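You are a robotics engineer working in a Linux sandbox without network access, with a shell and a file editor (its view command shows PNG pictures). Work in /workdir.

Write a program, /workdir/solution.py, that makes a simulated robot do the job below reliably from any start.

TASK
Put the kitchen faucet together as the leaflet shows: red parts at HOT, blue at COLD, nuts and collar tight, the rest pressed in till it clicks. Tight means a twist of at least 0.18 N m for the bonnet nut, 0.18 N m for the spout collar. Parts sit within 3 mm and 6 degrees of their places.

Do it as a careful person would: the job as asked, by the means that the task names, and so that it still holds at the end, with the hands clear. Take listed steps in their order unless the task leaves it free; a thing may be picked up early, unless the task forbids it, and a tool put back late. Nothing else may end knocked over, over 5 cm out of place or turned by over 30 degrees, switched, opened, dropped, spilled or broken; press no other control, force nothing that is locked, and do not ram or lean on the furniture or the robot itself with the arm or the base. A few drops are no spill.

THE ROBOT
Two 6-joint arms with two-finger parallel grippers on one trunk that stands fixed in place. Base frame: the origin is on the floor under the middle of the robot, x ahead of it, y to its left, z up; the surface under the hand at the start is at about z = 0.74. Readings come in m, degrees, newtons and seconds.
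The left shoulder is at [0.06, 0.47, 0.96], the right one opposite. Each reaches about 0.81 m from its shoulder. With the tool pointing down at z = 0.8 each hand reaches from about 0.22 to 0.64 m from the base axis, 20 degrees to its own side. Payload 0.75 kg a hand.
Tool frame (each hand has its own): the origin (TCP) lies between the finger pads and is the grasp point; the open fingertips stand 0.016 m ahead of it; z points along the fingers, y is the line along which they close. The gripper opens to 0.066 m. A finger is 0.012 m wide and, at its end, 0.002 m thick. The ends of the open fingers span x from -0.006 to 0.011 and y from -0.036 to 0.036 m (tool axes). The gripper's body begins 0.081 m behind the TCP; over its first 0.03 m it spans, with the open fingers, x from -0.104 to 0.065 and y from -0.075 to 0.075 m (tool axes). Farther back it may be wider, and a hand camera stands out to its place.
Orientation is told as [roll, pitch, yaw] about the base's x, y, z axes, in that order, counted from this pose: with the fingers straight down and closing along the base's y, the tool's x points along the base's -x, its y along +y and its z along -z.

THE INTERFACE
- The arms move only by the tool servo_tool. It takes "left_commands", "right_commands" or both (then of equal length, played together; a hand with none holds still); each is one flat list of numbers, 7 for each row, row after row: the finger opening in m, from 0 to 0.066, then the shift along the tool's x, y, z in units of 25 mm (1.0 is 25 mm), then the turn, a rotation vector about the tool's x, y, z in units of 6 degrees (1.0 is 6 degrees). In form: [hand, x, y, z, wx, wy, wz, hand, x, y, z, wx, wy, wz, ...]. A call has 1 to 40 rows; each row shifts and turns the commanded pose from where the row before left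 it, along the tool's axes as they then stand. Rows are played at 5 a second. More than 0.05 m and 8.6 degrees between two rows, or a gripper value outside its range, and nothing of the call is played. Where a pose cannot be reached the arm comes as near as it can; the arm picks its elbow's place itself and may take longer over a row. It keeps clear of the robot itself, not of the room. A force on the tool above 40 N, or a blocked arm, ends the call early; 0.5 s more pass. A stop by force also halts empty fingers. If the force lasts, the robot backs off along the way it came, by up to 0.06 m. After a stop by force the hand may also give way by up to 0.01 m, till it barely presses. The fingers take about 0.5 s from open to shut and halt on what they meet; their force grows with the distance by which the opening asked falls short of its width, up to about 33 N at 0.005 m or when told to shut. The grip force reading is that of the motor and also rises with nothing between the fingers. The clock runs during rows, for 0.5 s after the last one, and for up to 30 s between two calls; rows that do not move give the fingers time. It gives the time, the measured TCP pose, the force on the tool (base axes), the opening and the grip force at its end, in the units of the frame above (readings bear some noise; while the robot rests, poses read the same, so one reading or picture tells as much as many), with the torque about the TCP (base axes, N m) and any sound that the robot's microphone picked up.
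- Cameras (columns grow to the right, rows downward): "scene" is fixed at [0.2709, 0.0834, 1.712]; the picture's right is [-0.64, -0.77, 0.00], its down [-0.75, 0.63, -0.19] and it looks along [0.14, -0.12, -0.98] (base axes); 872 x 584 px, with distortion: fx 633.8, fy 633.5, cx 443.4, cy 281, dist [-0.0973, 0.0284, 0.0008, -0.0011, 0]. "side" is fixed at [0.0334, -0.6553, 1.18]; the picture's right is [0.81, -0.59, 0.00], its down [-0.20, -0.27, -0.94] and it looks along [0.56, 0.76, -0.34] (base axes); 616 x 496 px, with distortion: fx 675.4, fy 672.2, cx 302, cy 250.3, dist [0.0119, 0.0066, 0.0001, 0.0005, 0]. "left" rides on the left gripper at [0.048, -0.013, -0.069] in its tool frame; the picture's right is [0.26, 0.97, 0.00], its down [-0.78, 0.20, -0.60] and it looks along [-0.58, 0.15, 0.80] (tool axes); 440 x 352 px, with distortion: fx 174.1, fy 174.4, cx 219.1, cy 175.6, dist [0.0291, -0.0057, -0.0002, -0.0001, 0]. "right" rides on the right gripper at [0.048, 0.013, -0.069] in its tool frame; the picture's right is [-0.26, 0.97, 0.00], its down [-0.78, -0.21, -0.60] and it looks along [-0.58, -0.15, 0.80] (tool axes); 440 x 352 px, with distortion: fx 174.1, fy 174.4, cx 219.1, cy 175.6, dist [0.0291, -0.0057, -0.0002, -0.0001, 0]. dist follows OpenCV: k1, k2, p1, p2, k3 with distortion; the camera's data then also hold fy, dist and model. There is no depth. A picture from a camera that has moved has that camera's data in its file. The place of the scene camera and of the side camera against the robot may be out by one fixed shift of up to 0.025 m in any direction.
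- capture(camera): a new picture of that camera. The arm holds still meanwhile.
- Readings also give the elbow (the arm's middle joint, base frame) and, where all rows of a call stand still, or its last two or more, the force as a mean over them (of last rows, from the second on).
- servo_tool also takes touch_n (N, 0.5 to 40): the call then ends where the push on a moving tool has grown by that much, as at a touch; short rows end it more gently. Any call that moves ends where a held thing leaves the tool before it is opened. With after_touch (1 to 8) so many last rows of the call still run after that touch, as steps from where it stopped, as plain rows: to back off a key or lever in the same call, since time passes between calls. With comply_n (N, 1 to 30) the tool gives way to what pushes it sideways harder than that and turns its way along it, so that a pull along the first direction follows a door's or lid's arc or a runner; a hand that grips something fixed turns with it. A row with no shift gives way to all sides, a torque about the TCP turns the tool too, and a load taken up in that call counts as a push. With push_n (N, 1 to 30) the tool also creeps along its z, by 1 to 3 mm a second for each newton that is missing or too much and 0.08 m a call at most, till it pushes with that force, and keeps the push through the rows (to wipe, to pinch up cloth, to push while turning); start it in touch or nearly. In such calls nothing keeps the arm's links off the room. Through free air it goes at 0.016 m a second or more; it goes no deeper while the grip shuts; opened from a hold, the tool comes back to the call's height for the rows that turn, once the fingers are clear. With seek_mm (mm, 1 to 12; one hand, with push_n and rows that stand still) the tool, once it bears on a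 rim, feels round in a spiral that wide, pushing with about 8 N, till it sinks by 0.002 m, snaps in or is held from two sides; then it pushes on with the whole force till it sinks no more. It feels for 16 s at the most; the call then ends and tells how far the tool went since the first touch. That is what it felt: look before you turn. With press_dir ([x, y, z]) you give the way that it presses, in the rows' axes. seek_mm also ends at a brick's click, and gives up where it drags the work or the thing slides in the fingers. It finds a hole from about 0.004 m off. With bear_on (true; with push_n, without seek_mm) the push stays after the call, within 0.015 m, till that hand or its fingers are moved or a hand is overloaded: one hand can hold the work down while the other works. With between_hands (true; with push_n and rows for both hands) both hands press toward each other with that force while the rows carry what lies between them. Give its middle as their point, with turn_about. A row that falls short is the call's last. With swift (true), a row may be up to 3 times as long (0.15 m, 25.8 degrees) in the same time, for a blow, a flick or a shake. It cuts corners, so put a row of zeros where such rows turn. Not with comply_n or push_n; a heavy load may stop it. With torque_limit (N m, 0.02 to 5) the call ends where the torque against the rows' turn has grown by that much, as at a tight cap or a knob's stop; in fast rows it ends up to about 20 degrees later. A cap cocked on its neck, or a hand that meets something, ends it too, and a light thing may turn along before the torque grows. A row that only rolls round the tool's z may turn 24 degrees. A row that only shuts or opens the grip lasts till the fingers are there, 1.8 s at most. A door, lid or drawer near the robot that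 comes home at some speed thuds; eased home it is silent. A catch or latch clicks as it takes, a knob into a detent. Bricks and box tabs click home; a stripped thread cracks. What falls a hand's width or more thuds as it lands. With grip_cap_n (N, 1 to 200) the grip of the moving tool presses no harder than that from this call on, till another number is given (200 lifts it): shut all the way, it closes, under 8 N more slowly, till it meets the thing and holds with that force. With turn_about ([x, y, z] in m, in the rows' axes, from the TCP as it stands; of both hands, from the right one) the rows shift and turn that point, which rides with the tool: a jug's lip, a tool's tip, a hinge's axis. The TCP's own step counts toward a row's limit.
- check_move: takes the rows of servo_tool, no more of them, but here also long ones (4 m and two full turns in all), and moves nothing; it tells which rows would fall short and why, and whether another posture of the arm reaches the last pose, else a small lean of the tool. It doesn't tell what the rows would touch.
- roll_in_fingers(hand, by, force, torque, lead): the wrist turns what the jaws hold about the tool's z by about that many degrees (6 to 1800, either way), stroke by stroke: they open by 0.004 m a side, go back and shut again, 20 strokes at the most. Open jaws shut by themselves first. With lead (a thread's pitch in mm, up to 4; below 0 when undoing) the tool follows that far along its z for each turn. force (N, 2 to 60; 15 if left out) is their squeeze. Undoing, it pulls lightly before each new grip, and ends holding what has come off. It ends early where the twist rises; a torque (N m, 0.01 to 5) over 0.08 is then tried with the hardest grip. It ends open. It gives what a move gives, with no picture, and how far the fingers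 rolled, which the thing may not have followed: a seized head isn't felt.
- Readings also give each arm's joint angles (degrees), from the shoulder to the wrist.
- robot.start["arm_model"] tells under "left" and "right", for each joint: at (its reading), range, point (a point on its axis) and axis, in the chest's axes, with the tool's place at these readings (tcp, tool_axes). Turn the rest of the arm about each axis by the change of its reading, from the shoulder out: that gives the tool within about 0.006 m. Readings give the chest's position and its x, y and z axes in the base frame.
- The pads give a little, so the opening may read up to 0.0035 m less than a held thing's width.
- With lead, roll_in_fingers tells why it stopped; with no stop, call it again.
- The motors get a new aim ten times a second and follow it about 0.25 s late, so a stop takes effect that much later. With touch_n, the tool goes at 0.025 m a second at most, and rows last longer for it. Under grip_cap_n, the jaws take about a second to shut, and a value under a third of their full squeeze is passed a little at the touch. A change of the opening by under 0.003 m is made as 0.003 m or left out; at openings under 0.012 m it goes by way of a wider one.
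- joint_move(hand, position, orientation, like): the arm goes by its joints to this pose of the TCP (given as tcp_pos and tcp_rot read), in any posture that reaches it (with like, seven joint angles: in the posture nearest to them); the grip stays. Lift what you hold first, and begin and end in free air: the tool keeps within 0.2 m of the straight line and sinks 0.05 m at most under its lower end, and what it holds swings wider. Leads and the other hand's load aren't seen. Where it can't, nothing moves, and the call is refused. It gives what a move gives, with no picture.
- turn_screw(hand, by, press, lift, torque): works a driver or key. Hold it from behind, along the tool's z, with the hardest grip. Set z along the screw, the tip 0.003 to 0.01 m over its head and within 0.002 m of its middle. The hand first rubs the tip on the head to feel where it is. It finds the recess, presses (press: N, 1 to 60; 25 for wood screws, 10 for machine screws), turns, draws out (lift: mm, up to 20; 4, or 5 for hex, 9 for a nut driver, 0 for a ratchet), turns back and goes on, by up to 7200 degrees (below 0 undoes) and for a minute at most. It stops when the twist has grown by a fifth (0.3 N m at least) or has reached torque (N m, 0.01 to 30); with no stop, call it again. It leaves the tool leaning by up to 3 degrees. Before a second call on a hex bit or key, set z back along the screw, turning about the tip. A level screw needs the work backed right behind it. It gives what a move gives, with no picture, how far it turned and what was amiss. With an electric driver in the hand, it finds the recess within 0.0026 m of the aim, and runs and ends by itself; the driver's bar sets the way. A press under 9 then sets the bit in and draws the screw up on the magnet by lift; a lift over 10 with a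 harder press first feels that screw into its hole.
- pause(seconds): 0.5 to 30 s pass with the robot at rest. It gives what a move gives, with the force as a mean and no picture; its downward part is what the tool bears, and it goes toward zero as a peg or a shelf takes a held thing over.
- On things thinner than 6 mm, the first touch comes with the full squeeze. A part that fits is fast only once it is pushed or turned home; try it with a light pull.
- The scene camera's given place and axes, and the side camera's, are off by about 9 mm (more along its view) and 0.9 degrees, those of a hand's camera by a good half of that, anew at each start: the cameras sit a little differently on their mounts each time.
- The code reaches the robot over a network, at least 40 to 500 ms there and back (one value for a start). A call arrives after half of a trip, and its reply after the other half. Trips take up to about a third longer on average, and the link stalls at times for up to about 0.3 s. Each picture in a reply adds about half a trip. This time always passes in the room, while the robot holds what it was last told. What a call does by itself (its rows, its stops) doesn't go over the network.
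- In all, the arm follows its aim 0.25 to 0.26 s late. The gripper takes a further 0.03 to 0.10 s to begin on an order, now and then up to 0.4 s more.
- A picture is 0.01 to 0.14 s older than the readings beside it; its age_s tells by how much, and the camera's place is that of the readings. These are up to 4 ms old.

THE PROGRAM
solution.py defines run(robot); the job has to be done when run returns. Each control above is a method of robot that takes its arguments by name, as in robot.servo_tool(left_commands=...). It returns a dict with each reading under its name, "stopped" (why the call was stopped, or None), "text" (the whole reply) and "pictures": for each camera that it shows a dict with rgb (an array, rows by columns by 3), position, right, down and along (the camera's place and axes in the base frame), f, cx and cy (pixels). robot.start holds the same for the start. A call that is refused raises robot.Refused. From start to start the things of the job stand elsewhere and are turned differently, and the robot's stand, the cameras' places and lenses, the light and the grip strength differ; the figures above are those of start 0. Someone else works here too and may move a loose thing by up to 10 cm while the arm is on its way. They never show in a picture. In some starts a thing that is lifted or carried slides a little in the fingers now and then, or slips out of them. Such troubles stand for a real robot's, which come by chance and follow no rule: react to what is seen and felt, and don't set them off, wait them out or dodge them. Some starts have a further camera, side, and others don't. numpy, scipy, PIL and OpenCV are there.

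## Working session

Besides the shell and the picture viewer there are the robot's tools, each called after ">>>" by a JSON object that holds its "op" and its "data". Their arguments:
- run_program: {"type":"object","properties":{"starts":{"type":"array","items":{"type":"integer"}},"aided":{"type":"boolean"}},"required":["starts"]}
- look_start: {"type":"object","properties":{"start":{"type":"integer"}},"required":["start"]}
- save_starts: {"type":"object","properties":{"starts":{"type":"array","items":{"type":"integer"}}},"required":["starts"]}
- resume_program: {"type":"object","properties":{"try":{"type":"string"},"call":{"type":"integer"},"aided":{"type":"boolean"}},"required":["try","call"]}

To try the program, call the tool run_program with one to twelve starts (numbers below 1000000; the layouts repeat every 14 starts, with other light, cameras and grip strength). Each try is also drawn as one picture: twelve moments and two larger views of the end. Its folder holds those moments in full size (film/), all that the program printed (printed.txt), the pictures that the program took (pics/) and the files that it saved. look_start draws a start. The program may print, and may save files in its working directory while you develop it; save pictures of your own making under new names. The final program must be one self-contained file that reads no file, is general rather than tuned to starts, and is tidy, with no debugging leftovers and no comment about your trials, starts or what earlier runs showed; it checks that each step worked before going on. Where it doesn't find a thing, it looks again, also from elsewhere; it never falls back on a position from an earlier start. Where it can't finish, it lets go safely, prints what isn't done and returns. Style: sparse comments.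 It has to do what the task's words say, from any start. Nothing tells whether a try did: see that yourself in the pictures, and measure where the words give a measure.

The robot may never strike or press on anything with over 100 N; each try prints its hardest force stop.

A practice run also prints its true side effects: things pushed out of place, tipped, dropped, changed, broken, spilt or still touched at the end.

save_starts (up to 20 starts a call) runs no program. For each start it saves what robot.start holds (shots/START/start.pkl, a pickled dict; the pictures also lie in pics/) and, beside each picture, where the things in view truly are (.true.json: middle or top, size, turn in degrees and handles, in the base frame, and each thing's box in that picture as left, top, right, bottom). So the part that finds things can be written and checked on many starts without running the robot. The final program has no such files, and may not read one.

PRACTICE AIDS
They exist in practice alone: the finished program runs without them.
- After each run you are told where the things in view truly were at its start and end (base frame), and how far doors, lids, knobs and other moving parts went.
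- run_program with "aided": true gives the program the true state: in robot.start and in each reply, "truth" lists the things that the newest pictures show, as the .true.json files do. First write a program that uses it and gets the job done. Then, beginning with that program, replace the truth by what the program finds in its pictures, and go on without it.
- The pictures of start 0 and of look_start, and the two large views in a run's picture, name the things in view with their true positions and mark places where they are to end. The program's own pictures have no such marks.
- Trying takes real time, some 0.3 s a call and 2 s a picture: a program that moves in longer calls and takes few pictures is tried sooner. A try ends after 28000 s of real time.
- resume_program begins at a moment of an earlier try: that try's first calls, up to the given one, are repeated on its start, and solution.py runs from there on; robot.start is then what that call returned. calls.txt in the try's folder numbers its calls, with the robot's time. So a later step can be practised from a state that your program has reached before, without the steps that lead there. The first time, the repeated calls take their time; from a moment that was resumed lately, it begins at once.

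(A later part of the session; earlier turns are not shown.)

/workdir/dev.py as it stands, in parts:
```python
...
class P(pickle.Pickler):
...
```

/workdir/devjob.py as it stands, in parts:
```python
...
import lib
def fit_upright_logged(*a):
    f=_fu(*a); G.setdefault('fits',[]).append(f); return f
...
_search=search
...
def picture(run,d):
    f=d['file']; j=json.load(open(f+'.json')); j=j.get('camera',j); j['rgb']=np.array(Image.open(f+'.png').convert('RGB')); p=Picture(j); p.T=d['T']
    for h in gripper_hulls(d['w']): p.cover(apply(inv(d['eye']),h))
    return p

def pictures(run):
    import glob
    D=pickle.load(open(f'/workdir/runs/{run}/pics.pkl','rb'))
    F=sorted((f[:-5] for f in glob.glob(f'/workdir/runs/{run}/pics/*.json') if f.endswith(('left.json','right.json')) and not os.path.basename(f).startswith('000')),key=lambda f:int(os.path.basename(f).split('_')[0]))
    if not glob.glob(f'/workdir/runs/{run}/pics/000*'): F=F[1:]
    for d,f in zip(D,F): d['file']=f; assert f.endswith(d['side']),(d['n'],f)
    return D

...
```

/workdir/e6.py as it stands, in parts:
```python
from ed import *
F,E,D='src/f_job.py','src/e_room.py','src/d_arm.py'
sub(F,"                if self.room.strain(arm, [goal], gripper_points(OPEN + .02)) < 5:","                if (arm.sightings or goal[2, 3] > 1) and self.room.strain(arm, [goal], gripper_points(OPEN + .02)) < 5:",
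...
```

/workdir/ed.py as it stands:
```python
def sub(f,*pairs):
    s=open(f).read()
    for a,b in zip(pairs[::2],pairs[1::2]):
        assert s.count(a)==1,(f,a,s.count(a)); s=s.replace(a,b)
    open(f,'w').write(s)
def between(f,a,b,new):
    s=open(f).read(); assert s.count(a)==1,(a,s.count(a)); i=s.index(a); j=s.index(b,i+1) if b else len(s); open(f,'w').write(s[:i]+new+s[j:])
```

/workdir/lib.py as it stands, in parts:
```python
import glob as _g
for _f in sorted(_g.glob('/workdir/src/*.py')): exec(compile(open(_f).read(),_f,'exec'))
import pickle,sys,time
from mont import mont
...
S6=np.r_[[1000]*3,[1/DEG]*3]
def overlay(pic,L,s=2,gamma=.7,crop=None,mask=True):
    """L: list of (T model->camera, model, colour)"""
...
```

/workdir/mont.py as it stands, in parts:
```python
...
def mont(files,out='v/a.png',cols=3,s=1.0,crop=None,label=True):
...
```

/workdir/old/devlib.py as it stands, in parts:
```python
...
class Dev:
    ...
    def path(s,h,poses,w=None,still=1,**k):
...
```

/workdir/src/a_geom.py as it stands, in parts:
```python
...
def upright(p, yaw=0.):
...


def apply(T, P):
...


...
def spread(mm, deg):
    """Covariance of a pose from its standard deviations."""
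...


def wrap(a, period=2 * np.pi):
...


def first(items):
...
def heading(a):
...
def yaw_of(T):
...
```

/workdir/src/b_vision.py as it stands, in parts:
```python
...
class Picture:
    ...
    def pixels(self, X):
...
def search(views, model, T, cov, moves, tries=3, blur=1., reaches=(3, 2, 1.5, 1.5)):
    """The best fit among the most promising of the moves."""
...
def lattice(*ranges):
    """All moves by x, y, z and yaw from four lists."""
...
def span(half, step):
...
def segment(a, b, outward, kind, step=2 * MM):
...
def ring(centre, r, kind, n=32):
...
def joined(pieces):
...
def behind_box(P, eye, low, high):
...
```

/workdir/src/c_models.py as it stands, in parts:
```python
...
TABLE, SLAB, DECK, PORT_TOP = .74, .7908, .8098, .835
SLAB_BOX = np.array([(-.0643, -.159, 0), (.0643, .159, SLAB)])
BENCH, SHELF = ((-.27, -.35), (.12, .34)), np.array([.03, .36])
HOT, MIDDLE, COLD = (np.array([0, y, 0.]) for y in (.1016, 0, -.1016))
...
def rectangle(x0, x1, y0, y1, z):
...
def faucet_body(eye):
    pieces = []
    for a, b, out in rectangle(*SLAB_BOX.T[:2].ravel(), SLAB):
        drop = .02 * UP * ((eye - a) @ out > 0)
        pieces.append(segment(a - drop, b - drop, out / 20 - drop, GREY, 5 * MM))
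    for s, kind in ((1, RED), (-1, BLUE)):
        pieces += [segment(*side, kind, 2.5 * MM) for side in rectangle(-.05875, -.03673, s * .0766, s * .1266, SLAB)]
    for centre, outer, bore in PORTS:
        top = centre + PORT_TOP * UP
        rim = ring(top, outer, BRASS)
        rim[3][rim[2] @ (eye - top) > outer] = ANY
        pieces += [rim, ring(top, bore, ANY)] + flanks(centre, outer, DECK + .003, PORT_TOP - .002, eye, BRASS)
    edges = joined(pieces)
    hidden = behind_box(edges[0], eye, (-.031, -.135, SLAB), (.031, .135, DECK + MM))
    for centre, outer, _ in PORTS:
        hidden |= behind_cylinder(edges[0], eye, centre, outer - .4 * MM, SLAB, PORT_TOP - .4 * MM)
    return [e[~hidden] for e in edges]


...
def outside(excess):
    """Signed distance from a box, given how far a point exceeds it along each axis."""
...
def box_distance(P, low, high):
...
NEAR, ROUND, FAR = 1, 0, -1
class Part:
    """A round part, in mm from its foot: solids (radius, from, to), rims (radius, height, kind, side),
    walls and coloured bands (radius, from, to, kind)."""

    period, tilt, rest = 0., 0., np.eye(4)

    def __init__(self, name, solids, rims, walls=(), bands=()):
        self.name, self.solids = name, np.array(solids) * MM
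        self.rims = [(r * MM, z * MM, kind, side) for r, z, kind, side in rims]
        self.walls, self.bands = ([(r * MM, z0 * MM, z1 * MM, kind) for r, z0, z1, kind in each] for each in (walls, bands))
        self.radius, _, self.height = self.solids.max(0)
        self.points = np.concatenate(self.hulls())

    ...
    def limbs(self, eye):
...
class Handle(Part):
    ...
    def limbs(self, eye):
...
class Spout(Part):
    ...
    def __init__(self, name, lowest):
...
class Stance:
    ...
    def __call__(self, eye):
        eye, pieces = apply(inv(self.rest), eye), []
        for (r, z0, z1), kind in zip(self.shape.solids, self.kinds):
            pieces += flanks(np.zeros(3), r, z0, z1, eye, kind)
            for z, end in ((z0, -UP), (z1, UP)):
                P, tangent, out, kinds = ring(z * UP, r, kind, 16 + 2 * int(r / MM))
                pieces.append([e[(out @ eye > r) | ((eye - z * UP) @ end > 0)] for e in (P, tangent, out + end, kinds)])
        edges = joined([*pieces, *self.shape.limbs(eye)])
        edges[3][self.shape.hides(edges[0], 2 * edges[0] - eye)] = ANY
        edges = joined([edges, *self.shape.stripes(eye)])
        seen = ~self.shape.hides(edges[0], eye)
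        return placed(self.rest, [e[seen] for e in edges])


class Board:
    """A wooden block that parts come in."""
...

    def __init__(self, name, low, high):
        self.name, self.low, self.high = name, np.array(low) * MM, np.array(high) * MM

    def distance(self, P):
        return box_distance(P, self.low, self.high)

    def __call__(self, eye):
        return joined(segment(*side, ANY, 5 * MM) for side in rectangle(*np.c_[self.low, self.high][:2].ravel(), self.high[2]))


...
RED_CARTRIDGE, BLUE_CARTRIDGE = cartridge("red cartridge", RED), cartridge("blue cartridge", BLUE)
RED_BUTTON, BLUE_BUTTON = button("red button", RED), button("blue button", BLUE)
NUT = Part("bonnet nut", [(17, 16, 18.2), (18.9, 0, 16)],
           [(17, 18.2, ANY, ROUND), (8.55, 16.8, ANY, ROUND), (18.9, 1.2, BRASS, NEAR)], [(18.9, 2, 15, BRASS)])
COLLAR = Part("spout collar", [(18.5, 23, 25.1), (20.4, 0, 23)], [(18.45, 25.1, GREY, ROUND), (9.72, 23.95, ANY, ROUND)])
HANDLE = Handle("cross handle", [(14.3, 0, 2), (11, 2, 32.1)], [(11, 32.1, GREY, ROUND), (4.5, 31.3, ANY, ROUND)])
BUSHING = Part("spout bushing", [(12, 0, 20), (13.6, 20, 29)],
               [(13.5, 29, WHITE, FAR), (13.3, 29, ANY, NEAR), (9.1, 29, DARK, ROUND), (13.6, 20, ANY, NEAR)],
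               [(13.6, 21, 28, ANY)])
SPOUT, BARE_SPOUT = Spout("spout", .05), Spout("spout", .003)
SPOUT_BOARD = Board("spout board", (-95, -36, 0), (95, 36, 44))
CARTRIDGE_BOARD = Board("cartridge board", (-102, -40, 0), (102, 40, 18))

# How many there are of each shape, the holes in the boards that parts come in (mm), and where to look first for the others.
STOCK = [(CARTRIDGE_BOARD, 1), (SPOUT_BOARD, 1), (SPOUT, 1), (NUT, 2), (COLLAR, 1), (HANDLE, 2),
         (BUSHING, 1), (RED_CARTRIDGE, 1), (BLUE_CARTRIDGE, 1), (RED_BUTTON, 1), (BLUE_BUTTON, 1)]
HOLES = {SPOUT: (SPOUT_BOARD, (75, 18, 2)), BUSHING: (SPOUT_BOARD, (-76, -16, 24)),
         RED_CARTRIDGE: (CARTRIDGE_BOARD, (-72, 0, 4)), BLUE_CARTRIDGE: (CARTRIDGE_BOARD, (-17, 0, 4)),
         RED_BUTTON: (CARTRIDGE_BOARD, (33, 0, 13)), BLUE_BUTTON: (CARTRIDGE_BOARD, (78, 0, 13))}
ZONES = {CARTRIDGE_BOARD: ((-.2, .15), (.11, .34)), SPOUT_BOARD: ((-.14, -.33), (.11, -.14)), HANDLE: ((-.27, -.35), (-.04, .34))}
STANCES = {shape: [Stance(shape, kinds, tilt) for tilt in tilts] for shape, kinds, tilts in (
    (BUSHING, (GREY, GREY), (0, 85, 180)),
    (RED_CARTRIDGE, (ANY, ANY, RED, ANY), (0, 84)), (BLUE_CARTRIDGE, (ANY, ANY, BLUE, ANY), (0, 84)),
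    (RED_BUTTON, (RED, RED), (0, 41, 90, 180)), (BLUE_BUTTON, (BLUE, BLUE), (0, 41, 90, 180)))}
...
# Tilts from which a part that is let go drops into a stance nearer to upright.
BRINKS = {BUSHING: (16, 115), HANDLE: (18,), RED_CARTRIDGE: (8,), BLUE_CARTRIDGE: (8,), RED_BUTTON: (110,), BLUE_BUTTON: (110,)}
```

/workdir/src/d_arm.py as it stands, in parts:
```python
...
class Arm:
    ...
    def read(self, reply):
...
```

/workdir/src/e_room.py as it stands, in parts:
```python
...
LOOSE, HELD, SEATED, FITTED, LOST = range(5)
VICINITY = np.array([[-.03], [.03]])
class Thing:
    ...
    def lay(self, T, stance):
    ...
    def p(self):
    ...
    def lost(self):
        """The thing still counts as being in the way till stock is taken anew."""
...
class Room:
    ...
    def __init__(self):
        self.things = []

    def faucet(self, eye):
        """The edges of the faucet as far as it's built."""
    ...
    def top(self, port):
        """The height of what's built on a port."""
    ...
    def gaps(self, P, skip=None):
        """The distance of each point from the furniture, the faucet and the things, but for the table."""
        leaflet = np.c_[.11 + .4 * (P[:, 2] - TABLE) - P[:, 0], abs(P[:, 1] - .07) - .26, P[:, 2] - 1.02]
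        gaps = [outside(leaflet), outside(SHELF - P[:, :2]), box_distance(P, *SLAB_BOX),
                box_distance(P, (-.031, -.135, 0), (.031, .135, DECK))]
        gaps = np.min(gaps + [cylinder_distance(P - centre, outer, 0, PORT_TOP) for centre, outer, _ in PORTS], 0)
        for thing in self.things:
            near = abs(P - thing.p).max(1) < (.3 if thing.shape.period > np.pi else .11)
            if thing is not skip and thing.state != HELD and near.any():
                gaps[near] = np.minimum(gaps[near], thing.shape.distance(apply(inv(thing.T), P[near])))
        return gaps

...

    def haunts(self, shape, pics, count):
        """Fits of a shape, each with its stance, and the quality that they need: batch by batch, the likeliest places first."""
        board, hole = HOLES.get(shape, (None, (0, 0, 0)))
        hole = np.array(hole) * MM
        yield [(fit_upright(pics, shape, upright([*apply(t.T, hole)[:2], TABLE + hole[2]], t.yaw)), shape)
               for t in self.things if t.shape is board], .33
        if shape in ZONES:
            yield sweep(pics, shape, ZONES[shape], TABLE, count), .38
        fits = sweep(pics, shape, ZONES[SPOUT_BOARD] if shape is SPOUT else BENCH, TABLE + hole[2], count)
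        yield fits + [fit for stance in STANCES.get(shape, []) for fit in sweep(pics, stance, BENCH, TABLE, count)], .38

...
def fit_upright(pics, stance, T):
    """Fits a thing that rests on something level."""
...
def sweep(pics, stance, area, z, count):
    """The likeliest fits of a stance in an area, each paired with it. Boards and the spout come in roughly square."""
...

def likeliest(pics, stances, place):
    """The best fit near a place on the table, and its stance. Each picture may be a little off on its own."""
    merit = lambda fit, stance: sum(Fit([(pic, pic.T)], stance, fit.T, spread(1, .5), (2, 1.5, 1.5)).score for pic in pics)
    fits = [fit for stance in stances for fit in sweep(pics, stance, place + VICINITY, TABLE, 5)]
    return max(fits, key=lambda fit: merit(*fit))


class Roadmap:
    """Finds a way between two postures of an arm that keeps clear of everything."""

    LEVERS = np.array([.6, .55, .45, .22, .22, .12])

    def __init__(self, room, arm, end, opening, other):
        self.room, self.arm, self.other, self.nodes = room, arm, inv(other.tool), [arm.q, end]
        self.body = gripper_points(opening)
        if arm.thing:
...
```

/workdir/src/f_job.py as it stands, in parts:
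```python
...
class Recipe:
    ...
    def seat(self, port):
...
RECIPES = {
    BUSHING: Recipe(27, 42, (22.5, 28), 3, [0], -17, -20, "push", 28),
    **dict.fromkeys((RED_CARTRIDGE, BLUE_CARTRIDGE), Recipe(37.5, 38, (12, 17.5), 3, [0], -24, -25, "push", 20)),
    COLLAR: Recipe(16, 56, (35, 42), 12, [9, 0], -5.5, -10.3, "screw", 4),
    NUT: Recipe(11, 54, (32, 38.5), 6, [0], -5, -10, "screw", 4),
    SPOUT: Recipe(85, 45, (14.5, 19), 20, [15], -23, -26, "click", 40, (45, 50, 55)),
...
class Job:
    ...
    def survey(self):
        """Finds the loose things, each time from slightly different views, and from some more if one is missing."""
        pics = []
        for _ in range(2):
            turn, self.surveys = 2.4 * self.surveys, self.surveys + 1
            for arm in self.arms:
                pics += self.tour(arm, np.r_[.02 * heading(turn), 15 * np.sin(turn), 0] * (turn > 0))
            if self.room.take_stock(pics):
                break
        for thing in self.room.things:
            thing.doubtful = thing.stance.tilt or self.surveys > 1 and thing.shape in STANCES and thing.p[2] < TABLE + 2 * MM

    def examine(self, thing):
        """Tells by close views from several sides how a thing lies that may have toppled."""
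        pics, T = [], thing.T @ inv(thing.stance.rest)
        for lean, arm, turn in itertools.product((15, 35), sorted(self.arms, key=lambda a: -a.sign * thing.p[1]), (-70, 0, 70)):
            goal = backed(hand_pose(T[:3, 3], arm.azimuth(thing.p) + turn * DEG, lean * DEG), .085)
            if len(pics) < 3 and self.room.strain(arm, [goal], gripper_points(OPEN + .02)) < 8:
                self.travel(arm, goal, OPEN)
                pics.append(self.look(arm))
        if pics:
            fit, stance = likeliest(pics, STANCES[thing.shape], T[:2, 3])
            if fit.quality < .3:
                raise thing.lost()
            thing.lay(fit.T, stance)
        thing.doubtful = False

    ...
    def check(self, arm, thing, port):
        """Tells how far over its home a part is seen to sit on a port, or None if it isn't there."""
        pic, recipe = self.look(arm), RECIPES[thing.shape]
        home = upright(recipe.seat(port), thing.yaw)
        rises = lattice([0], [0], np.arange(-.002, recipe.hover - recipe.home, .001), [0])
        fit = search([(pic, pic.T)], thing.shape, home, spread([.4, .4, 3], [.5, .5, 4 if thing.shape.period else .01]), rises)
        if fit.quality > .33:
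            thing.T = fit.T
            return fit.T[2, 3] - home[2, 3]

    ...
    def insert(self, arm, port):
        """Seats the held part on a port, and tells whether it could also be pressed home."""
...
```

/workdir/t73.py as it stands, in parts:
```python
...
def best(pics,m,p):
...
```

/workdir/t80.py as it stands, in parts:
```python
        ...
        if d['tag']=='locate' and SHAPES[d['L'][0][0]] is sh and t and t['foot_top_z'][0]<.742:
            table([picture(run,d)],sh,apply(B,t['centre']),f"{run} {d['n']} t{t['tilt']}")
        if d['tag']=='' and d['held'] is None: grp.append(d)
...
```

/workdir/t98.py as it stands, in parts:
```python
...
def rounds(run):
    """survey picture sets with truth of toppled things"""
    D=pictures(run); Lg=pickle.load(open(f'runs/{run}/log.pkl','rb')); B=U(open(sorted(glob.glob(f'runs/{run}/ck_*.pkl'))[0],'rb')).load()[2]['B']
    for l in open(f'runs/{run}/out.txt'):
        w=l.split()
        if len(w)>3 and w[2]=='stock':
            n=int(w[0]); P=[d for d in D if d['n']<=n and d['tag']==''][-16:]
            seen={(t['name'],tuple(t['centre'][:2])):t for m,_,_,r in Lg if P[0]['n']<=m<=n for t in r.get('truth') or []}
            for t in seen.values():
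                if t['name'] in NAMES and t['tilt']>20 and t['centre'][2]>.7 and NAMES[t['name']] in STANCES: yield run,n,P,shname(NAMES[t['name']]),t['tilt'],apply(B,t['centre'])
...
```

View /workdir/v/a.png

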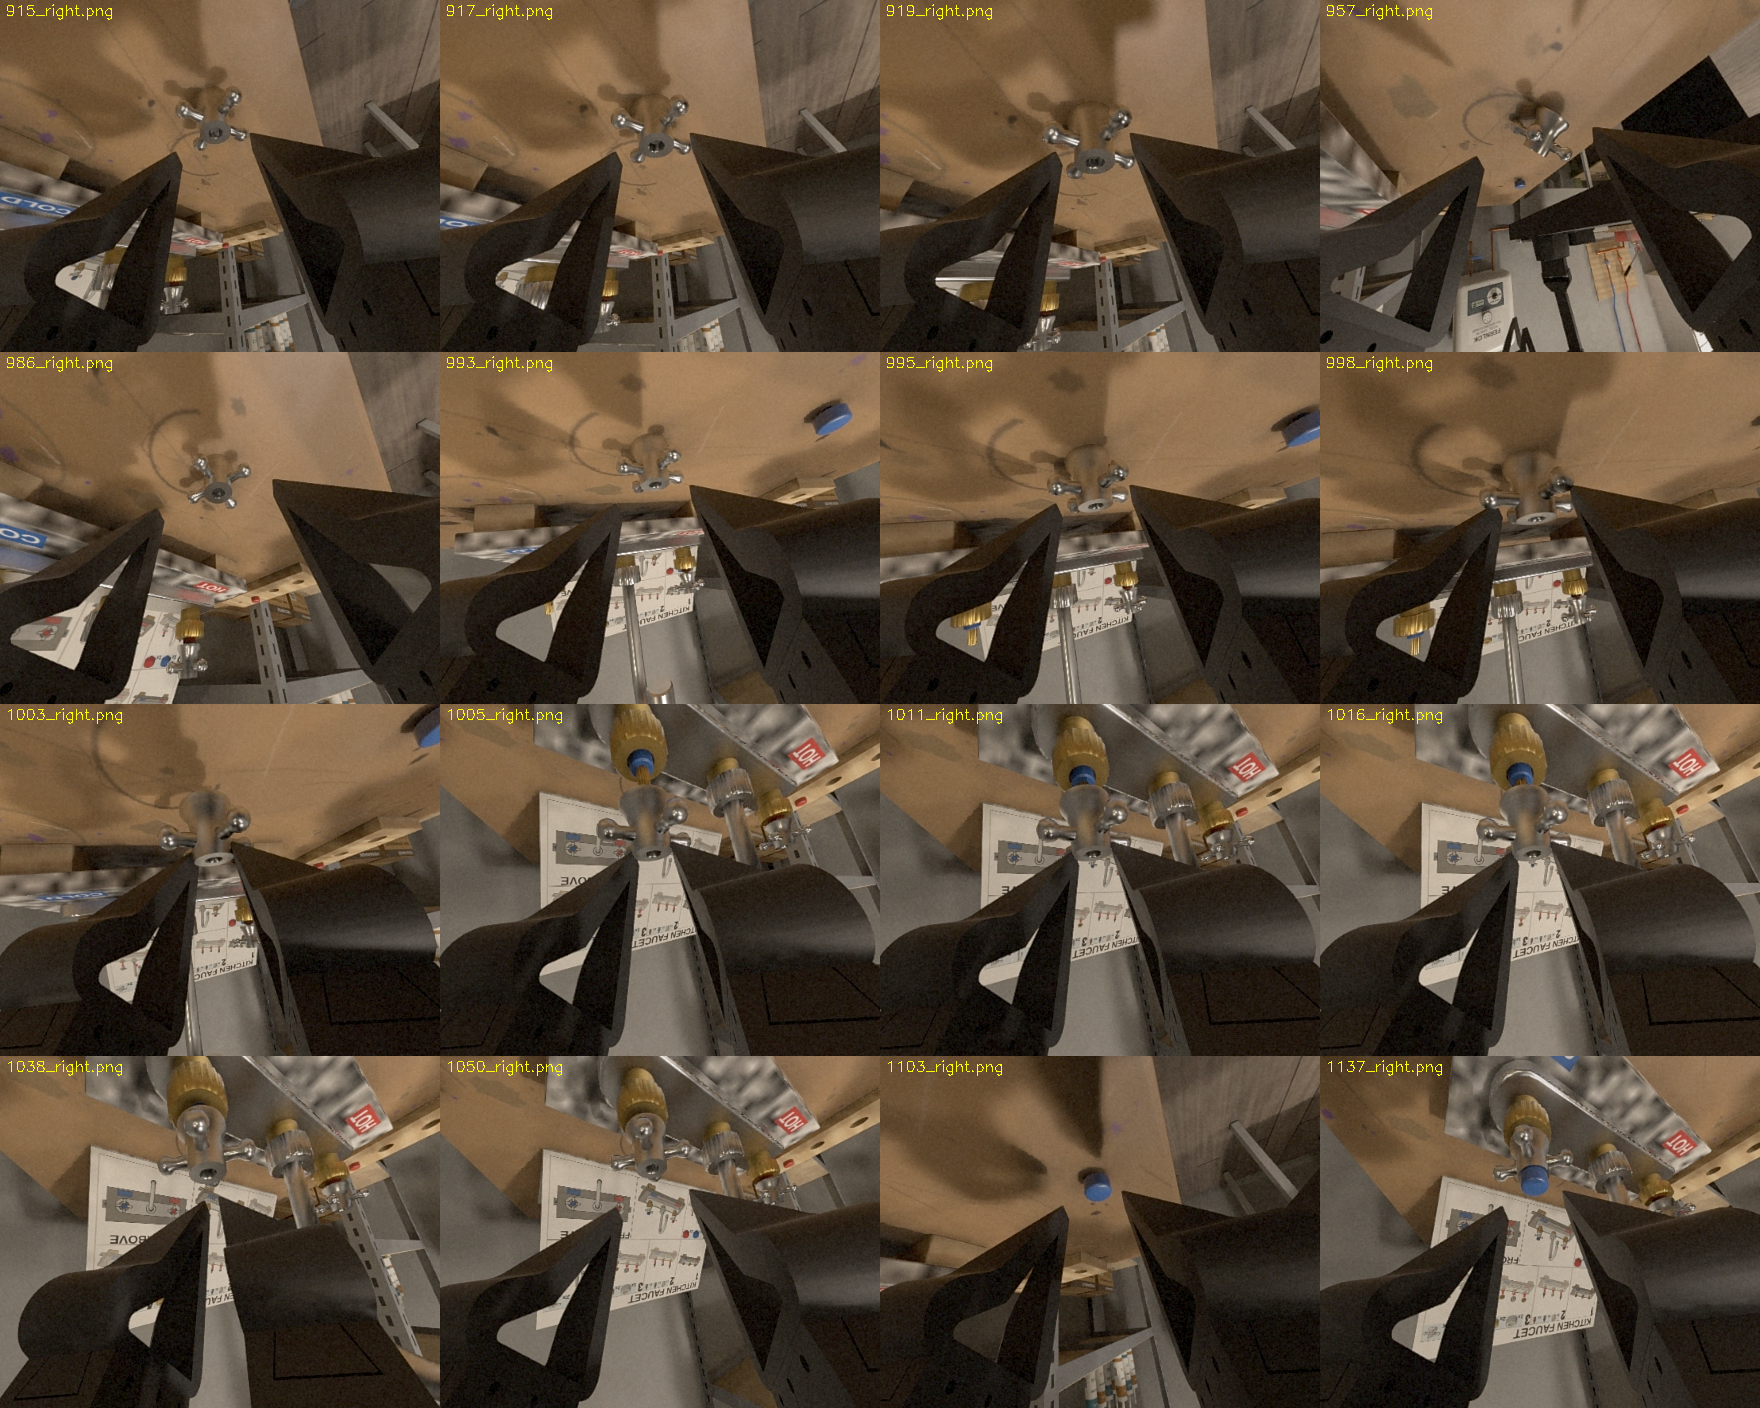

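```bash
cd /workdir && cat > /tmp/e.py <<'EOF'
import sys; sys.path.insert(0,'/workdir')
from ed import *
sub('src/c_models.py',
'''SLAB_BOX = np.array([(-.0643, -.159, 0), (.0643, .159, SLAB)])
''','''SLAB_BOX, DECK_BOX = (np.array([(-x, -y, 0), (x, y, z)]) for x, y, z in ((.0643, .159, SLAB), (.031, .135, DECK)))
''',
'''behind_box(edges[0], eye, (-.031, -.135, SLAB), (.031, .135, DECK + MM))''','''behind_box(edges[0], eye, DECK_BOX[0] + SLAB * UP, DECK_BOX[1] + MM * UP)''',
'''    walls and coloured bands (radius, from, to, kind)."""''','''    walls and coloured bands (radius, from, to, kind), and the bore's radius at the foot and at the top."""''',
'''    def __init__(self, name, solids, rims, walls=(), bands=()):
        self.name, self.solids = name, np.array(solids) * MM
''','''    def __init__(self, name, solids, rims, walls=(), bands=(), bores=()):
        self.name, self.solids, self.bores = name, np.array(solids) * MM, np.array(bores) * MM
''',
'''        edges = joined([*pieces, *self.shape.limbs(eye)])
''','''        ends = zip(self.shape.bores, (0, self.shape.height), (-UP, UP))
        pieces += [ring(z * UP, r, ANY, 16 + 2 * int(r / MM)) for r, z, end in ends if (eye - z * UP) @ end > 0]
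        edges = joined([*pieces, *self.shape.limbs(eye)])
''',
'''    def __init__(self, name, low, high):
        self.name, self.low, self.high = name, np.array(low) * MM, np.array(high) * MM

    def distance(self, P):
        return box_distance(P, self.low, self.high)

    def __call__(self, eye):
        return joined(segment(*side, ANY, 5 * MM) for side in rectangle(*np.c_[self.low, self.high][:2].ravel(), self.high[2]))
''','''    def __init__(self, name, x, y, z):
        self.name, self.box = name, np.array([(-x, -y, 0), (x, y, z)]) * MM

    def distance(self, P):
        return box_distance(P, *self.box)

    def __call__(self, eye):
        return joined(segment(*side, ANY, 5 * MM) for side in rectangle(*self.box.T[:2].ravel(), self.box[1, 2]))
''',
'''SPOUT_BOARD = Board("spout board", (-95, -36, 0), (95, 36, 44))
CARTRIDGE_BOARD = Board("cartridge board", (-102, -40, 0), (102, 40, 18))
''','''SPOUT_BOARD, CARTRIDGE_BOARD = Board("spout board", 95, 36, 44), Board("cartridge board", 102, 40, 18)
''',
'''[(18.9, 2, 15, BRASS)])''','''[(18.9, 2, 15, BRASS)], bores=(14.4, 8.55))''',
'''[(18.45, 25.1, GREY, ROUND), (9.72, 23.95, ANY, ROUND)])''','''[(18.45, 25.1, GREY, ROUND), (9.72, 23.95, ANY, ROUND)],
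              bores=(15.9, 9.72))''',
'''ZONES = {CARTRIDGE_BOARD: ((-.2, .15), (.11, .34)), SPOUT_BOARD: ((-.14, -.33), (.11, -.14)), HANDLE: ((-.27, -.35), (-.04, .34))}
''','''ZONES = {CARTRIDGE_BOARD: ((-.2, .15), (.11, .34)), SPOUT_BOARD: ((-.14, -.33), (.11, -.14)), HANDLE: ((-.27, -.35), (-.04, .34))}
''',
'''    (BUSHING, (GREY, GREY), (0, 85, 180)),
''','''    (BUSHING, (GREY, GREY), (0, 85, 180)), (NUT, (BRASS, BRASS), (0, 90, 180)), (COLLAR, (GREY, GREY), (0, 90, 180)),
''',
'''BRINKS = {BUSHING: (16, 115), HANDLE: (18,), RED_CARTRIDGE: (8,), BLUE_CARTRIDGE: (8,), RED_BUTTON: (110,), BLUE_BUTTON: (110,)}''',
'''BRINKS = {BUSHING: (16, 115), NUT: (25, 102), COLLAR: (22, 106), HANDLE: (18,),
          RED_CARTRIDGE: (8,), BLUE_CARTRIDGE: (8,), RED_BUTTON: (110,), BLUE_BUTTON: (110,)}''')
sub('src/e_room.py',
'''        self.things = []

''','''        self.things, self.astray = [], set()

''',
'''        gaps = [outside(leaflet), outside(SHELF - P[:, :2]), box_distance(P, *SLAB_BOX),
                box_distance(P, (-.031, -.135, 0), (.031, .135, DECK))]
''','''        gaps = [outside(leaflet), outside(SHELF - P[:, :2]), box_distance(P, *SLAB_BOX), box_distance(P, *DECK_BOX)]
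''')
between('src/e_room.py','    def haunts(','def fit_upright','''    def blocks(self):
        """The pose and the box of each thing with a level top."""
        boards = [(t.T, t.shape.box) for t in self.things if isinstance(t.shape, Board)]
        return [(np.eye(4), SLAB_BOX), (np.eye(4), DECK_BOX)] + boards

    def floor(self, p):
        """The height of the table, or of the top of a block, at a place."""
        return max([TABLE] + [T[2, 3] + box[1, 2] for T, box in self.blocks() if (abs(apply(inv(T), p)) < box[1])[:2].all()])

    def bears(self, T):
        return abs(self.floor(T[:3, 3]) - T[2, 3]) < 3 * MM

    def strays(self, pics, shape, area, count):
        """Fits of a part in all its stances, on the table and on the blocks."""
        levels = [(area, TABLE)]
        for T, box in self.blocks():
            corners = apply(T, list(itertools.product(*box.T)))
            low, high = np.maximum(corners.min(0)[:2], area[0]), np.minimum(corners.max(0)[:2], area[1])
            levels += [((low, high), corners[:, 2].max())] * int((low < high).all())
        fits = [fit for level in levels for stance in STANCES.get(shape, []) for fit in sweep(pics, stance, *level, count)]
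        return [(fit, stance) for fit, stance in fits if self.bears(fit.T)]

    def haunts(self, shape, pics, count):
        """Fits of a shape that are good enough, each with its stance: batch by batch, the likeliest places first."""
        good = lambda fits, quality=.38: [(fit, stance) for fit, stance in fits if fit.quality > quality]
        board, hole = HOLES.get(shape, (None, (0, 0, 0)))
        hole = np.array(hole) * MM
        holes = [upright([*apply(t.T, hole)[:2], TABLE + hole[2]], t.yaw) for t in self.things if t.shape is board]
        yield good([(fit_upright(pics, shape, T), shape) for T in holes], .33)
        if shape in ZONES:
            yield good(sweep(pics, shape, ZONES[shape], TABLE, count))
        fits = sweep(pics, shape, ZONES[SPOUT_BOARD] if shape is SPOUT else BENCH, TABLE + hole[2], count)
        if not board:
            yield good(fits)
        yield good(fits + self.strays(pics, shape, BENCH, count))

    def take_stock(self, pics):
        """Finds the loose things anew in pictures, and tells whether all are there."""
        before = self.things
        self.astray |= {t.shape for t in before if t.state == LOST}
        self.things = [t for t in before if t.state == HELD or t.state != LOST and any(map(t.on, (HOT, MIDDLE, COLD)))]
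        known = [t for t in before if t.state == LOOSE and not t.doubtful]
        for shape, count in STOCK:
            missing = lambda: sum(t.shape is shape for t in self.things) < count
            batches = self.haunts(shape, pics, count + 4)
            if shape in self.astray and missing():
                batches = iter([sum(batches, [])])
            while missing() and (batch := next(batches, None)) is not None:
                for fit, stance in sorted(batch, key=lambda f: -f[0].quality * f[0].support / (f[0].support + 20)):
                    if missing() and not self.taken(shape, fit.T):
                        thing = Thing(shape, fit.T, stance)
                        moved = bool(before) and not any(t.shape is shape and norm(t.p - thing.p) < .008 for t in known)
                        thing.doubtful = shape in STANCES and self.bears(fit.T) and (moved or stance.tilt > 0)
                        self.things.append(thing)
        return len(self.things) == sum(count for _, count in STOCK)

    def taken(self, shape, T, skip=None):
        """Tells whether another part stands in that place, or a block lies over it."""
        parts = [t for t in self.things if t is not skip and t.state != HELD and isinstance(t.shape, Part)]
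        near = any(norm((t.p - T[:3, 3])[:2]) < .02 for t in parts)
        return isinstance(shape, Part) and (near or T[2, 3] < TABLE + MM < self.floor(T[:3, 3]))

    def likeliest(self, pics, thing, place):
        """The best fit of a part near a place and its stance, or None. Each picture may be a little off on its own."""
        merit = lambda fit, stance: sum(Fit([(pic, pic.T)], stance, fit.T, spread(1, .5), (2, 1.5, 1.5)).score for pic in pics)
        fits = [(fit, stance) for fit, stance in self.strays(pics, thing.shape, place + VICINITY, 5)
                if fit.quality > .3 and not self.taken(thing.shape, fit.T, thing)]
        return max(fits, key=lambda fit: merit(*fit), default=None)


''')
between('src/e_room.py','def likeliest(pics, stances','class Roadmap','')
sub('src/f_job.py',
'''                break
        for thing in self.room.things:
            thing.doubtful = thing.stance.tilt or self.surveys > 1 and thing.shape in STANCES and thing.p[2] < TABLE + 2 * MM
''','''                break
''',
'''            fit, stance = likeliest(pics, STANCES[thing.shape], T[:2, 3])
            if fit.quality < .3:
                raise thing.lost()
            thing.lay(fit.T, stance)
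''','''            best = self.room.likeliest(pics, thing, T[:2, 3])
            if not best:
                raise thing.lost()
            thing.lay(best[0].T, best[1])
''',
'''        rises = lattice([0], [0], np.arange(-.002, recipe.hover - recipe.home, .001), [0])
        fit = search([(pic, pic.T)], thing.shape, home, spread([.4, .4, 3], [.5, .5, 4 if thing.shape.period else .01]), rises)
''','''        yaws = span(45 * DEG * (thing.shape is HANDLE), 5 * DEG)
        moves = lattice([0], [0], np.arange(-.002, recipe.hover - recipe.home, .001), yaws)
        fit = search([(pic, pic.T)], thing.shape, home, spread([.4, .4, 3], [.5, .5, 4 if thing.shape.period else .01]), moves)
''')
EOF
python /tmp/e.py && python -c "import devjob" && grep -n "\.low\|\.high\|likeliest" src/*.py *.py | grep -v "^t[0-9]\|solution" | head; cat > t103.py <<'EOF'
from devjob import *
import glob
for run in sorted(os.path.basename(r) for r in glob.glob('runs/04[346]_*')):
    out=open(f'runs/{run}/out.txt').read().split('\n')
    for d in pictures(run):
        if d['tag']=='check' and d['L'][0][0]=='HANDLE':
            pic=picture(run,d); T=d['L'][0][1]; port=HOT if T[1,3]>0 else COLD; r=RECIPES[HANDLE]
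            line=next(l for l in out if l.startswith(f"{d['n']} ") and 'CHECK' in l); ty=float(line.split('yaw')[-1].split()[0])
            res=[]
            for y0 in (0,37,-20):
                home=upright(r.seat(port),y0*DEG)
                moves=lattice([0],[0],np.arange(-.002,r.hover-r.home,.001),span(45*DEG,5*DEG))
                f=_s=lib._search([(pic,pic.T)],HANDLE,home,spread([.4,.4,3],[.5,.5,4]),moves) if hasattr(lib,'_search') else search([(pic,pic.T)],HANDLE,home,spread([.4,.4,3],[.5,.5,4]),moves)
                res.append(f"{wrap(yaw_of(f.T)/DEG-ty,90):5.1f} q{f.quality:.2f} z{(f.T[2,3]-home[2,3])*1000:4.1f}")
            print(run,d['n'],f"old {wrap(yaw_of(T)/DEG-ty,90):5.1f}",' | '.join(res))
EOF
python t103.py
```

```text
src/b_vision.py:63:        """Offset along each normal to the likeliest edge, and its weight."""
src/e_room.py:122:        """Fits of a shape that are good enough, each with its stance: batch by batch, the likeliest places first."""
src/e_room.py:161:    def likeliest(self, pics, thing, place):
src/e_room.py:177:    """The likeliest fits of a stance in an area, each paired with it. Boards and the spout come in roughly square."""
src/f_job.py:262:            best = self.room.likeliest(pics, thing, T[:2, 3])
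043_start100 1046 old   2.9   3.0 q0.67 z 0.9 |  32.3 q0.43 z 0.7 |   3.0 q0.67 z 0.9
043_start100 1126 old   1.9  -3.5 q0.62 z 0.8 |  29.2 q0.45 z 0.6 |  -3.5 q0.62 z 0.8
043_start102 757 old  -2.7   3.6 q0.66 z 0.8 |   3.8 q0.65 z 0.8 |   3.6 q0.66 z 0.8
043_start102 835 old  -2.0  -2.0 q0.66 z 1.1 |   1.8 q0.58 z 1.0 |  -2.3 q0.66 z 0.7
043_start103 786 old   2.4   2.7 q0.76 z 0.7 |   1.6 q0.79 z 0.9 |   2.7 q0.76 z 0.7
043_start103 821 old   2.2   2.2 q0.67 z 0.6 |   2.4 q0.65 z 0.5 |   2.2 q0.67 z 0.6
043_start104 757 old  -3.1  -3.7 q0.64 z 0.8 |   4.6 q0.56 z 0.8 |  -3.7 q0.64 z 0.8
043_start104 808 old  -3.3  -3.3 q0.63 z 0.0 |   4.2 q0.56 z-0.3 |   3.1 q0.53 z-0.1
043_start105 753 old   1.9   1.6 q0.64 z 0.5 |  -1.6 q0.57 z 0.4 |   1.6 q0.64 z 0.5
043_start105 795 old   3.0  -2.7 q0.67 z 0.6 |   3.2 q0.55 z 0.5 |  -2.7 q0.67 z 0.6
043_start106 799 old   2.8  -3.0 q0.66 z 1.2 |   2.9 q0.62 z 1.2 |  -3.0 q0.66 z 1.2
043_start106 834 old  -2.4  -4.4 q0.53 z 0.7 |   5.4 q0.54 z 0.7 |  -4.4 q0.53 z 0.7
043_start107 970 old   0.9   3.4 q0.63 z 0.9 |  44.7 q0.51 z 0.9 |  -0.9 q0.62 z 0.8
043_start107 1008 old  -0.4  -3.7 q0.58 z 0.6 |  -3.5 q0.60 z 0.7 |  -3.8 q0.60 z 0.4
043_start108 788 old   2.1   2.1 q0.68 z 0.9 |  38.3 q0.46 z 0.9 |   2.1 q0.68 z 0.9
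043_start108 840 old  -3.0  -4.0 q0.69 z 0.6 |   1.6 q0.60 z 0.6 |  -4.0 q0.69 z 0.6
043_start97 780 old   3.0  -2.8 q0.68 z 0.1 |  -1.8 q0.65 z 0.1 |  -2.8 q0.68 z 0.1
043_start97 813 old   1.3  -3.8 q0.66 z 0.9 |  30.6 q0.47 z 0.8 |  -3.8 q0.66 z 0.9
043_start98 820 old  -1.4   3.2 q0.66 z 0.7 |   2.7 q0.68 z 0.5 |   0.4 q0.57 z 0.9
043_start98 860 old   3.4  -2.9 q0.61 z 0.6 |  -2.3 q0.59 z 0.6 |  -2.9 q0.61 z 0.6
043_start99 783 old   2.4   2.4 q0.61 z 1.0 | -40.0 q0.43 z 1.0 |   2.4 q0.61 z 1.0
043_start99 835 old   2.8  -3.6 q0.60 z 1.2 |   4.0 q0.59 z 0.9 |  -3.6 q0.60 z 1.2
044_start109 828 old  -0.2   3.1 q0.73 z 0.9 |   2.8 q0.71 z 0.8 |  -4.0 q0.70 z 1.0
044_start109 860 old  -0.6  -3.7 q0.61 z 0.6 |  34.0 q0.48 z 0.7 |  -3.7 q0.61 z 0.6
044_start110 814 old  -3.4   2.7 q0.75 z 0.9 |   2.8 q0.75 z 0.8 |   2.7 q0.75 z 0.9
044_start110 849 old  -3.4  -3.4 q0.65 z 0.8 |   4.6 q0.56 z 0.7 |  -3.4 q0.65 z 0.8
044_start111 794 old   2.1   2.1 q0.70 z 0.8 | -42.9 q0.48 z 0.8 |   2.1 q0.70 z 0.8
044_start111 828 old   2.4  -3.3 q0.67 z 0.9 |   3.6 q0.59 z 0.8 |  -3.3 q0.67 z 0.9
044_start112 713 old  -2.7   2.6 q0.62 z 0.9 |   2.4 q0.64 z 0.9 |   2.6 q0.63 z 0.9
044_start112 748 old   0.6  -4.5 q0.62 z 0.7 |  -2.4 q0.62 z 0.6 |  -4.5 q0.62 z 0.7
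044_start113 754 old   3.2   3.2 q0.66 z 1.0 | -34.4 q0.48 z 0.9 |   3.2 q0.67 z 1.0
044_start113 794 old   2.5  -3.7 q0.65 z 0.7 |   3.8 q0.61 z 0.7 |  -3.7 q0.65 z 0.7
044_start114 892 old   2.5   2.6 q0.71 z 0.8 |   2.5 q0.70 z 0.8 |   2.6 q0.71 z 0.8
044_start114 928 old   0.3  -3.9 q0.62 z 0.7 |  -3.9 q0.62 z 0.7 |  -4.0 q0.62 z 0.5
044_start115 871 old  -2.5   2.3 q0.65 z 0.8 |   1.7 q0.64 z 0.8 |  -2.4 q0.65 z 0.9
044_start115 904 old   2.3   2.2 q0.56 z-0.3 |   2.5 q0.55 z-0.3 |   2.2 q0.56 z-0.3
044_start116 781 old  -3.4  -3.4 q0.65 z 0.8 |  -3.1 q0.65 z 0.9 |  -3.5 q0.66 z 0.9
044_start116 850 old   1.6  -3.7 q0.63 z 0.4 |   4.5 q0.58 z 0.3 |  -3.7 q0.63 z 0.4
044_start117 760 old   2.0   2.0 q0.68 z 0.9 |   4.0 q0.60 z 0.8 |   2.0 q0.68 z 0.9
044_start117 800 old   1.9  -2.7 q0.63 z 0.3 |   2.2 q0.62 z 0.5 |  -2.7 q0.63 z 0.3
044_start118 803 old  -2.8   2.6 q0.67 z 0.7 |   2.8 q0.69 z 0.7 |   2.6 q0.67 z 0.7
044_start118 861 old   3.8  -3.4 q0.63 z 0.9 |   4.2 q0.58 z 0.9 |  -3.4 q0.63 z 0.9
044_start119 776 old  -2.7  -2.7 q0.68 z 0.3 |  -1.4 q0.66 z 0.5 |  -2.7 q0.68 z 0.3
044_start119 809 old   2.2  -4.1 q0.61 z 0.9 |   2.7 q0.56 z 1.0 |  -4.1 q0.61 z 0.9
044_start120 761 old  -2.8   2.0 q0.67 z 0.6 |  -3.0 q0.69 z 0.7 |  -2.8 q0.69 z 0.7
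044_start120 788 old  -2.6  -4.1 q0.62 z 0.1 |   5.1 q0.60 z 0.1 |  -4.1 q0.62 z 0.1
046_start201 748 old   3.2   3.4 q0.67 z 0.6 |   3.3 q0.66 z 0.7 |  -2.8 q0.67 z 0.6
046_start201 781 old   2.8  -2.6 q0.69 z 0.5 |  -2.5 q0.69 z 0.5 |  -2.6 q0.69 z 0.5
046_start204 784 old  -2.1  -2.1 q0.63 z 1.4 |   0.6 q0.62 z 3.2 |  -2.2 q0.64 z 1.3
046_start204 819 old  -2.7  -3.5 q0.67 z 1.3 |   0.1 q0.60 z 2.6 |  -3.5 q0.67 z 1.3
046_start205 814 old  -2.8  -2.9 q0.66 z 0.9 |  26.3 q0.52 z 0.9 |  -2.9 q0.66 z 0.9
046_start205 862 old   2.5  -3.2 q0.62 z-0.4 |  -3.0 q0.62 z-0.6 |  -3.2 q0.62 z-0.4
046_start206 781 old   3.8   3.8 q0.56 z 1.2 | -44.7 q0.37 z 1.4 |  -6.5 q0.52 z 1.2
046_start206 815 old  -3.6  -3.9 q0.56 z 0.7 |  -0.2 q0.50 z 0.7 |  -3.9 q0.56 z 0.7
```

```bash
cd /workdir && cat > t104.py <<'EOF'
from devjob import *
ims=[]
for run,n in (('044_start110',814),('044_start110',849),('044_start114',892),('043_start103',786),('044_start118',861),('046_start201',748)):
    out=open(f'runs/{run}/out.txt').read().split('\n')
    d=next(d for d in pictures(run) if d['n']==n); pic=picture(run,d); T=d['L'][0][1]
    line=next(l for l in out if l.startswith(f"{n} ") and 'CHECK' in l); ty=float(line.split('yaw')[-1].split()[0])
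    port=HOT if T[1,3]>0 else COLD; Tt=upright(RECIPES[HANDLE].seat(port),ty*DEG)
    u=pic.pixels(apply(inv(pic.T)@Tt,[0,0,.018])).astype(int)
    ims.append(overlay(pic,[(inv(pic.T)@Tt,HANDLE,(0,255,0))],5,crop=(u[0]-60,u[1]-50,u[0]+60,u[1]+50)))
mont(ims,cols=3)
EOF
python t104.py
```

```text
(no output)
```

View /workdir/v/a.png

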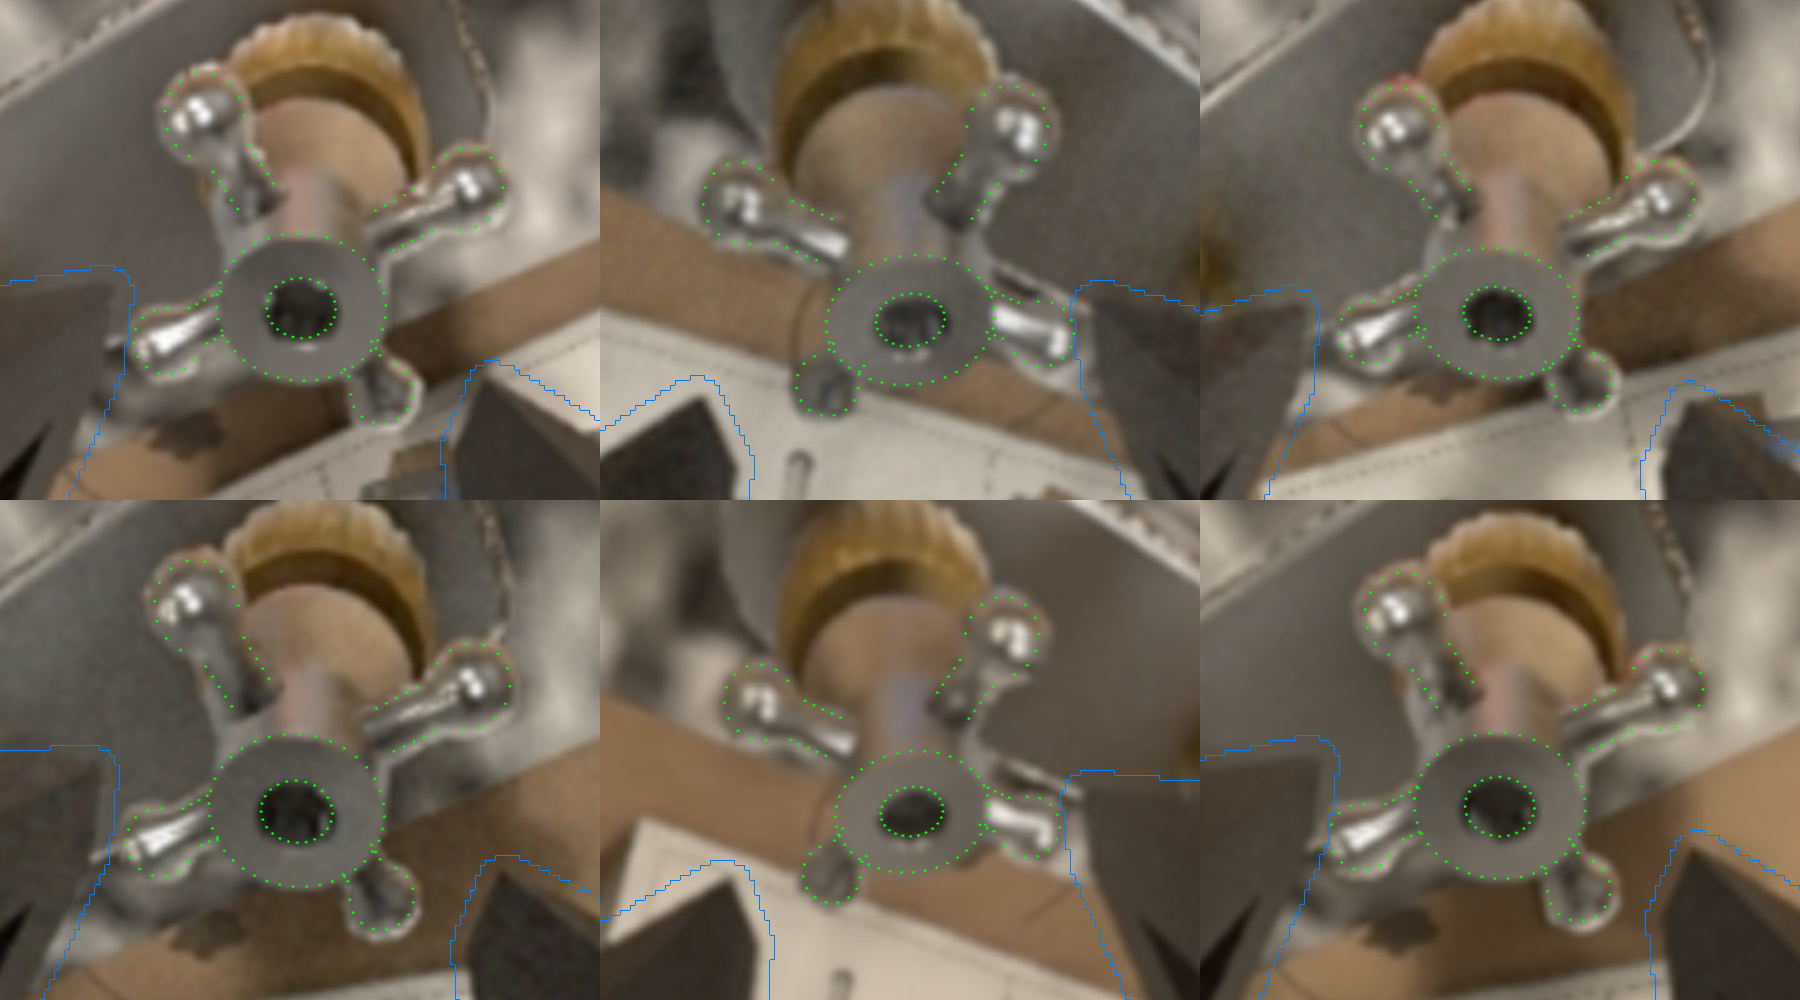

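```bash
cd /workdir && cat > t105.py <<'EOF'
from devjob import *
import glob,devjob
class H2(Handle):
    def limbs(self, eye):
        for ball in self.bb:
            out = ball * [1, 1, 0] / norm(ball[:2])
            across = np.cross(out, eye - ball) / norm(np.cross(out, eye - ball))
            for side in (across, -across):
                yield segment(ball - .012 * out + self.rs * side, ball - .005 * out + self.rs * side, side, self.k, 1.5 * MM)
            along = np.cross(eye - ball, across) / norm(eye - ball)
            a = np.radians(np.arange(-120, 121, 24))[:, None]
            rim = np.cos(a) * along + np.sin(a) * across
            yield ball + self.rb * rim, np.cos(a) * across - np.sin(a) * along, rim, np.full(len(a), self.k)
S=[]
for run in sorted(os.path.basename(r) for r in glob.glob('runs/04[346]_*')):
    out=open(f'runs/{run}/out.txt').read().split('\n')
    for d in pictures(run):
        if d['tag']=='check' and d['L'][0][0]=='HANDLE':
            line=next(l for l in out if l.startswith(f"{d['n']} ") and 'CHECK' in l)
            S.append((picture(run,d),HOT if d['L'][0][1][1,3]>0 else COLD,float(line.split('yaw')[-1].split()[0])))
r=RECIPES[HANDLE]
for R,rb,rs,k in ((23.7,4.8,2.8,GREY),(23.7,5.7,3.7,ANY),(24,6,4,ANY),(24,5.5,3.6,ANY),(24,5.5,4,ANY),(23.7,4.8,3.7,GREY),(23.7,5.3,3.7,GREY)):
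    m=H2("h",[(14.3,0,2),(11,2,32.1)],[(11,32.1,GREY,ROUND),(4.5,31.3,ANY,ROUND)]); m.rb,m.rs,m.k=rb*MM,rs*MM,k; m.bb=[R*MM*heading(a)+22*MM*UP for a in np.arange(4)*np.pi/2]
    E=[];Q=[];Z=[]
    for pic,port,ty in S:
        fits=[devjob._search([(pic,pic.T)],m,upright(r.seat(port),(7+a)*DEG),spread([.4,.4,3],[.5,.5,4]),lattice([0],[0],np.arange(-.002,r.hover-r.home,.001),span(6*DEG,3*DEG))) for a in range(-45,45,15)]
        f=max(fits,key=lambda f:f.score); E.append(wrap(yaw_of(f.T)/DEG-ty,90)); Q.append(f.quality); Z.append((f.T[2,3]-r.seat(port)[2])*1000)
    E=np.array(E); print(R,rb,rs,k,f'err mean {E.mean():.1f} sd {E.std():.1f} max {np.sort(abs(E))[-4:]} q {np.mean(Q):.2f} {np.min(Q):.2f} z {np.mean(Z):.1f} {np.max(Z):.1f}')
EOF
python t105.py
```

```text
23.7 4.8 2.8 4 err mean -1.3 sd 2.8 max [3.98 3.99 4.05 4.21] q 0.65 0.54 z 0.7 1.5
23.7 5.7 3.7 0 err mean -0.2 sd 0.8 max [0.97 1.1  1.22 4.31] q 0.69 0.58 z 0.7 1.4
24 6 4 0 err mean -0.0 sd 0.4 max [0.82 1.03 1.1  1.14] q 0.66 0.57 z 0.5 1.1
24 5.5 3.6 0 err mean -0.5 sd 0.9 max [1.64 1.66 1.8  3.97] q 0.67 0.56 z 0.7 1.7
24 5.5 4 0 err mean -0.3 sd 0.7 max [1.35 1.39 1.55 2.01] q 0.68 0.56 z 0.7 1.4
23.7 4.8 3.7 4 err mean -0.7 sd 2.2 max [4.07 4.17 4.2  6.11] q 0.63 0.53 z 0.7 1.7
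23.7 5.3 3.7 4 err mean -0.6 sd 2.4 max [ 2.82  2.96  3.15 13.3 ] q 0.64 0.53 z 0.7 1.8
```

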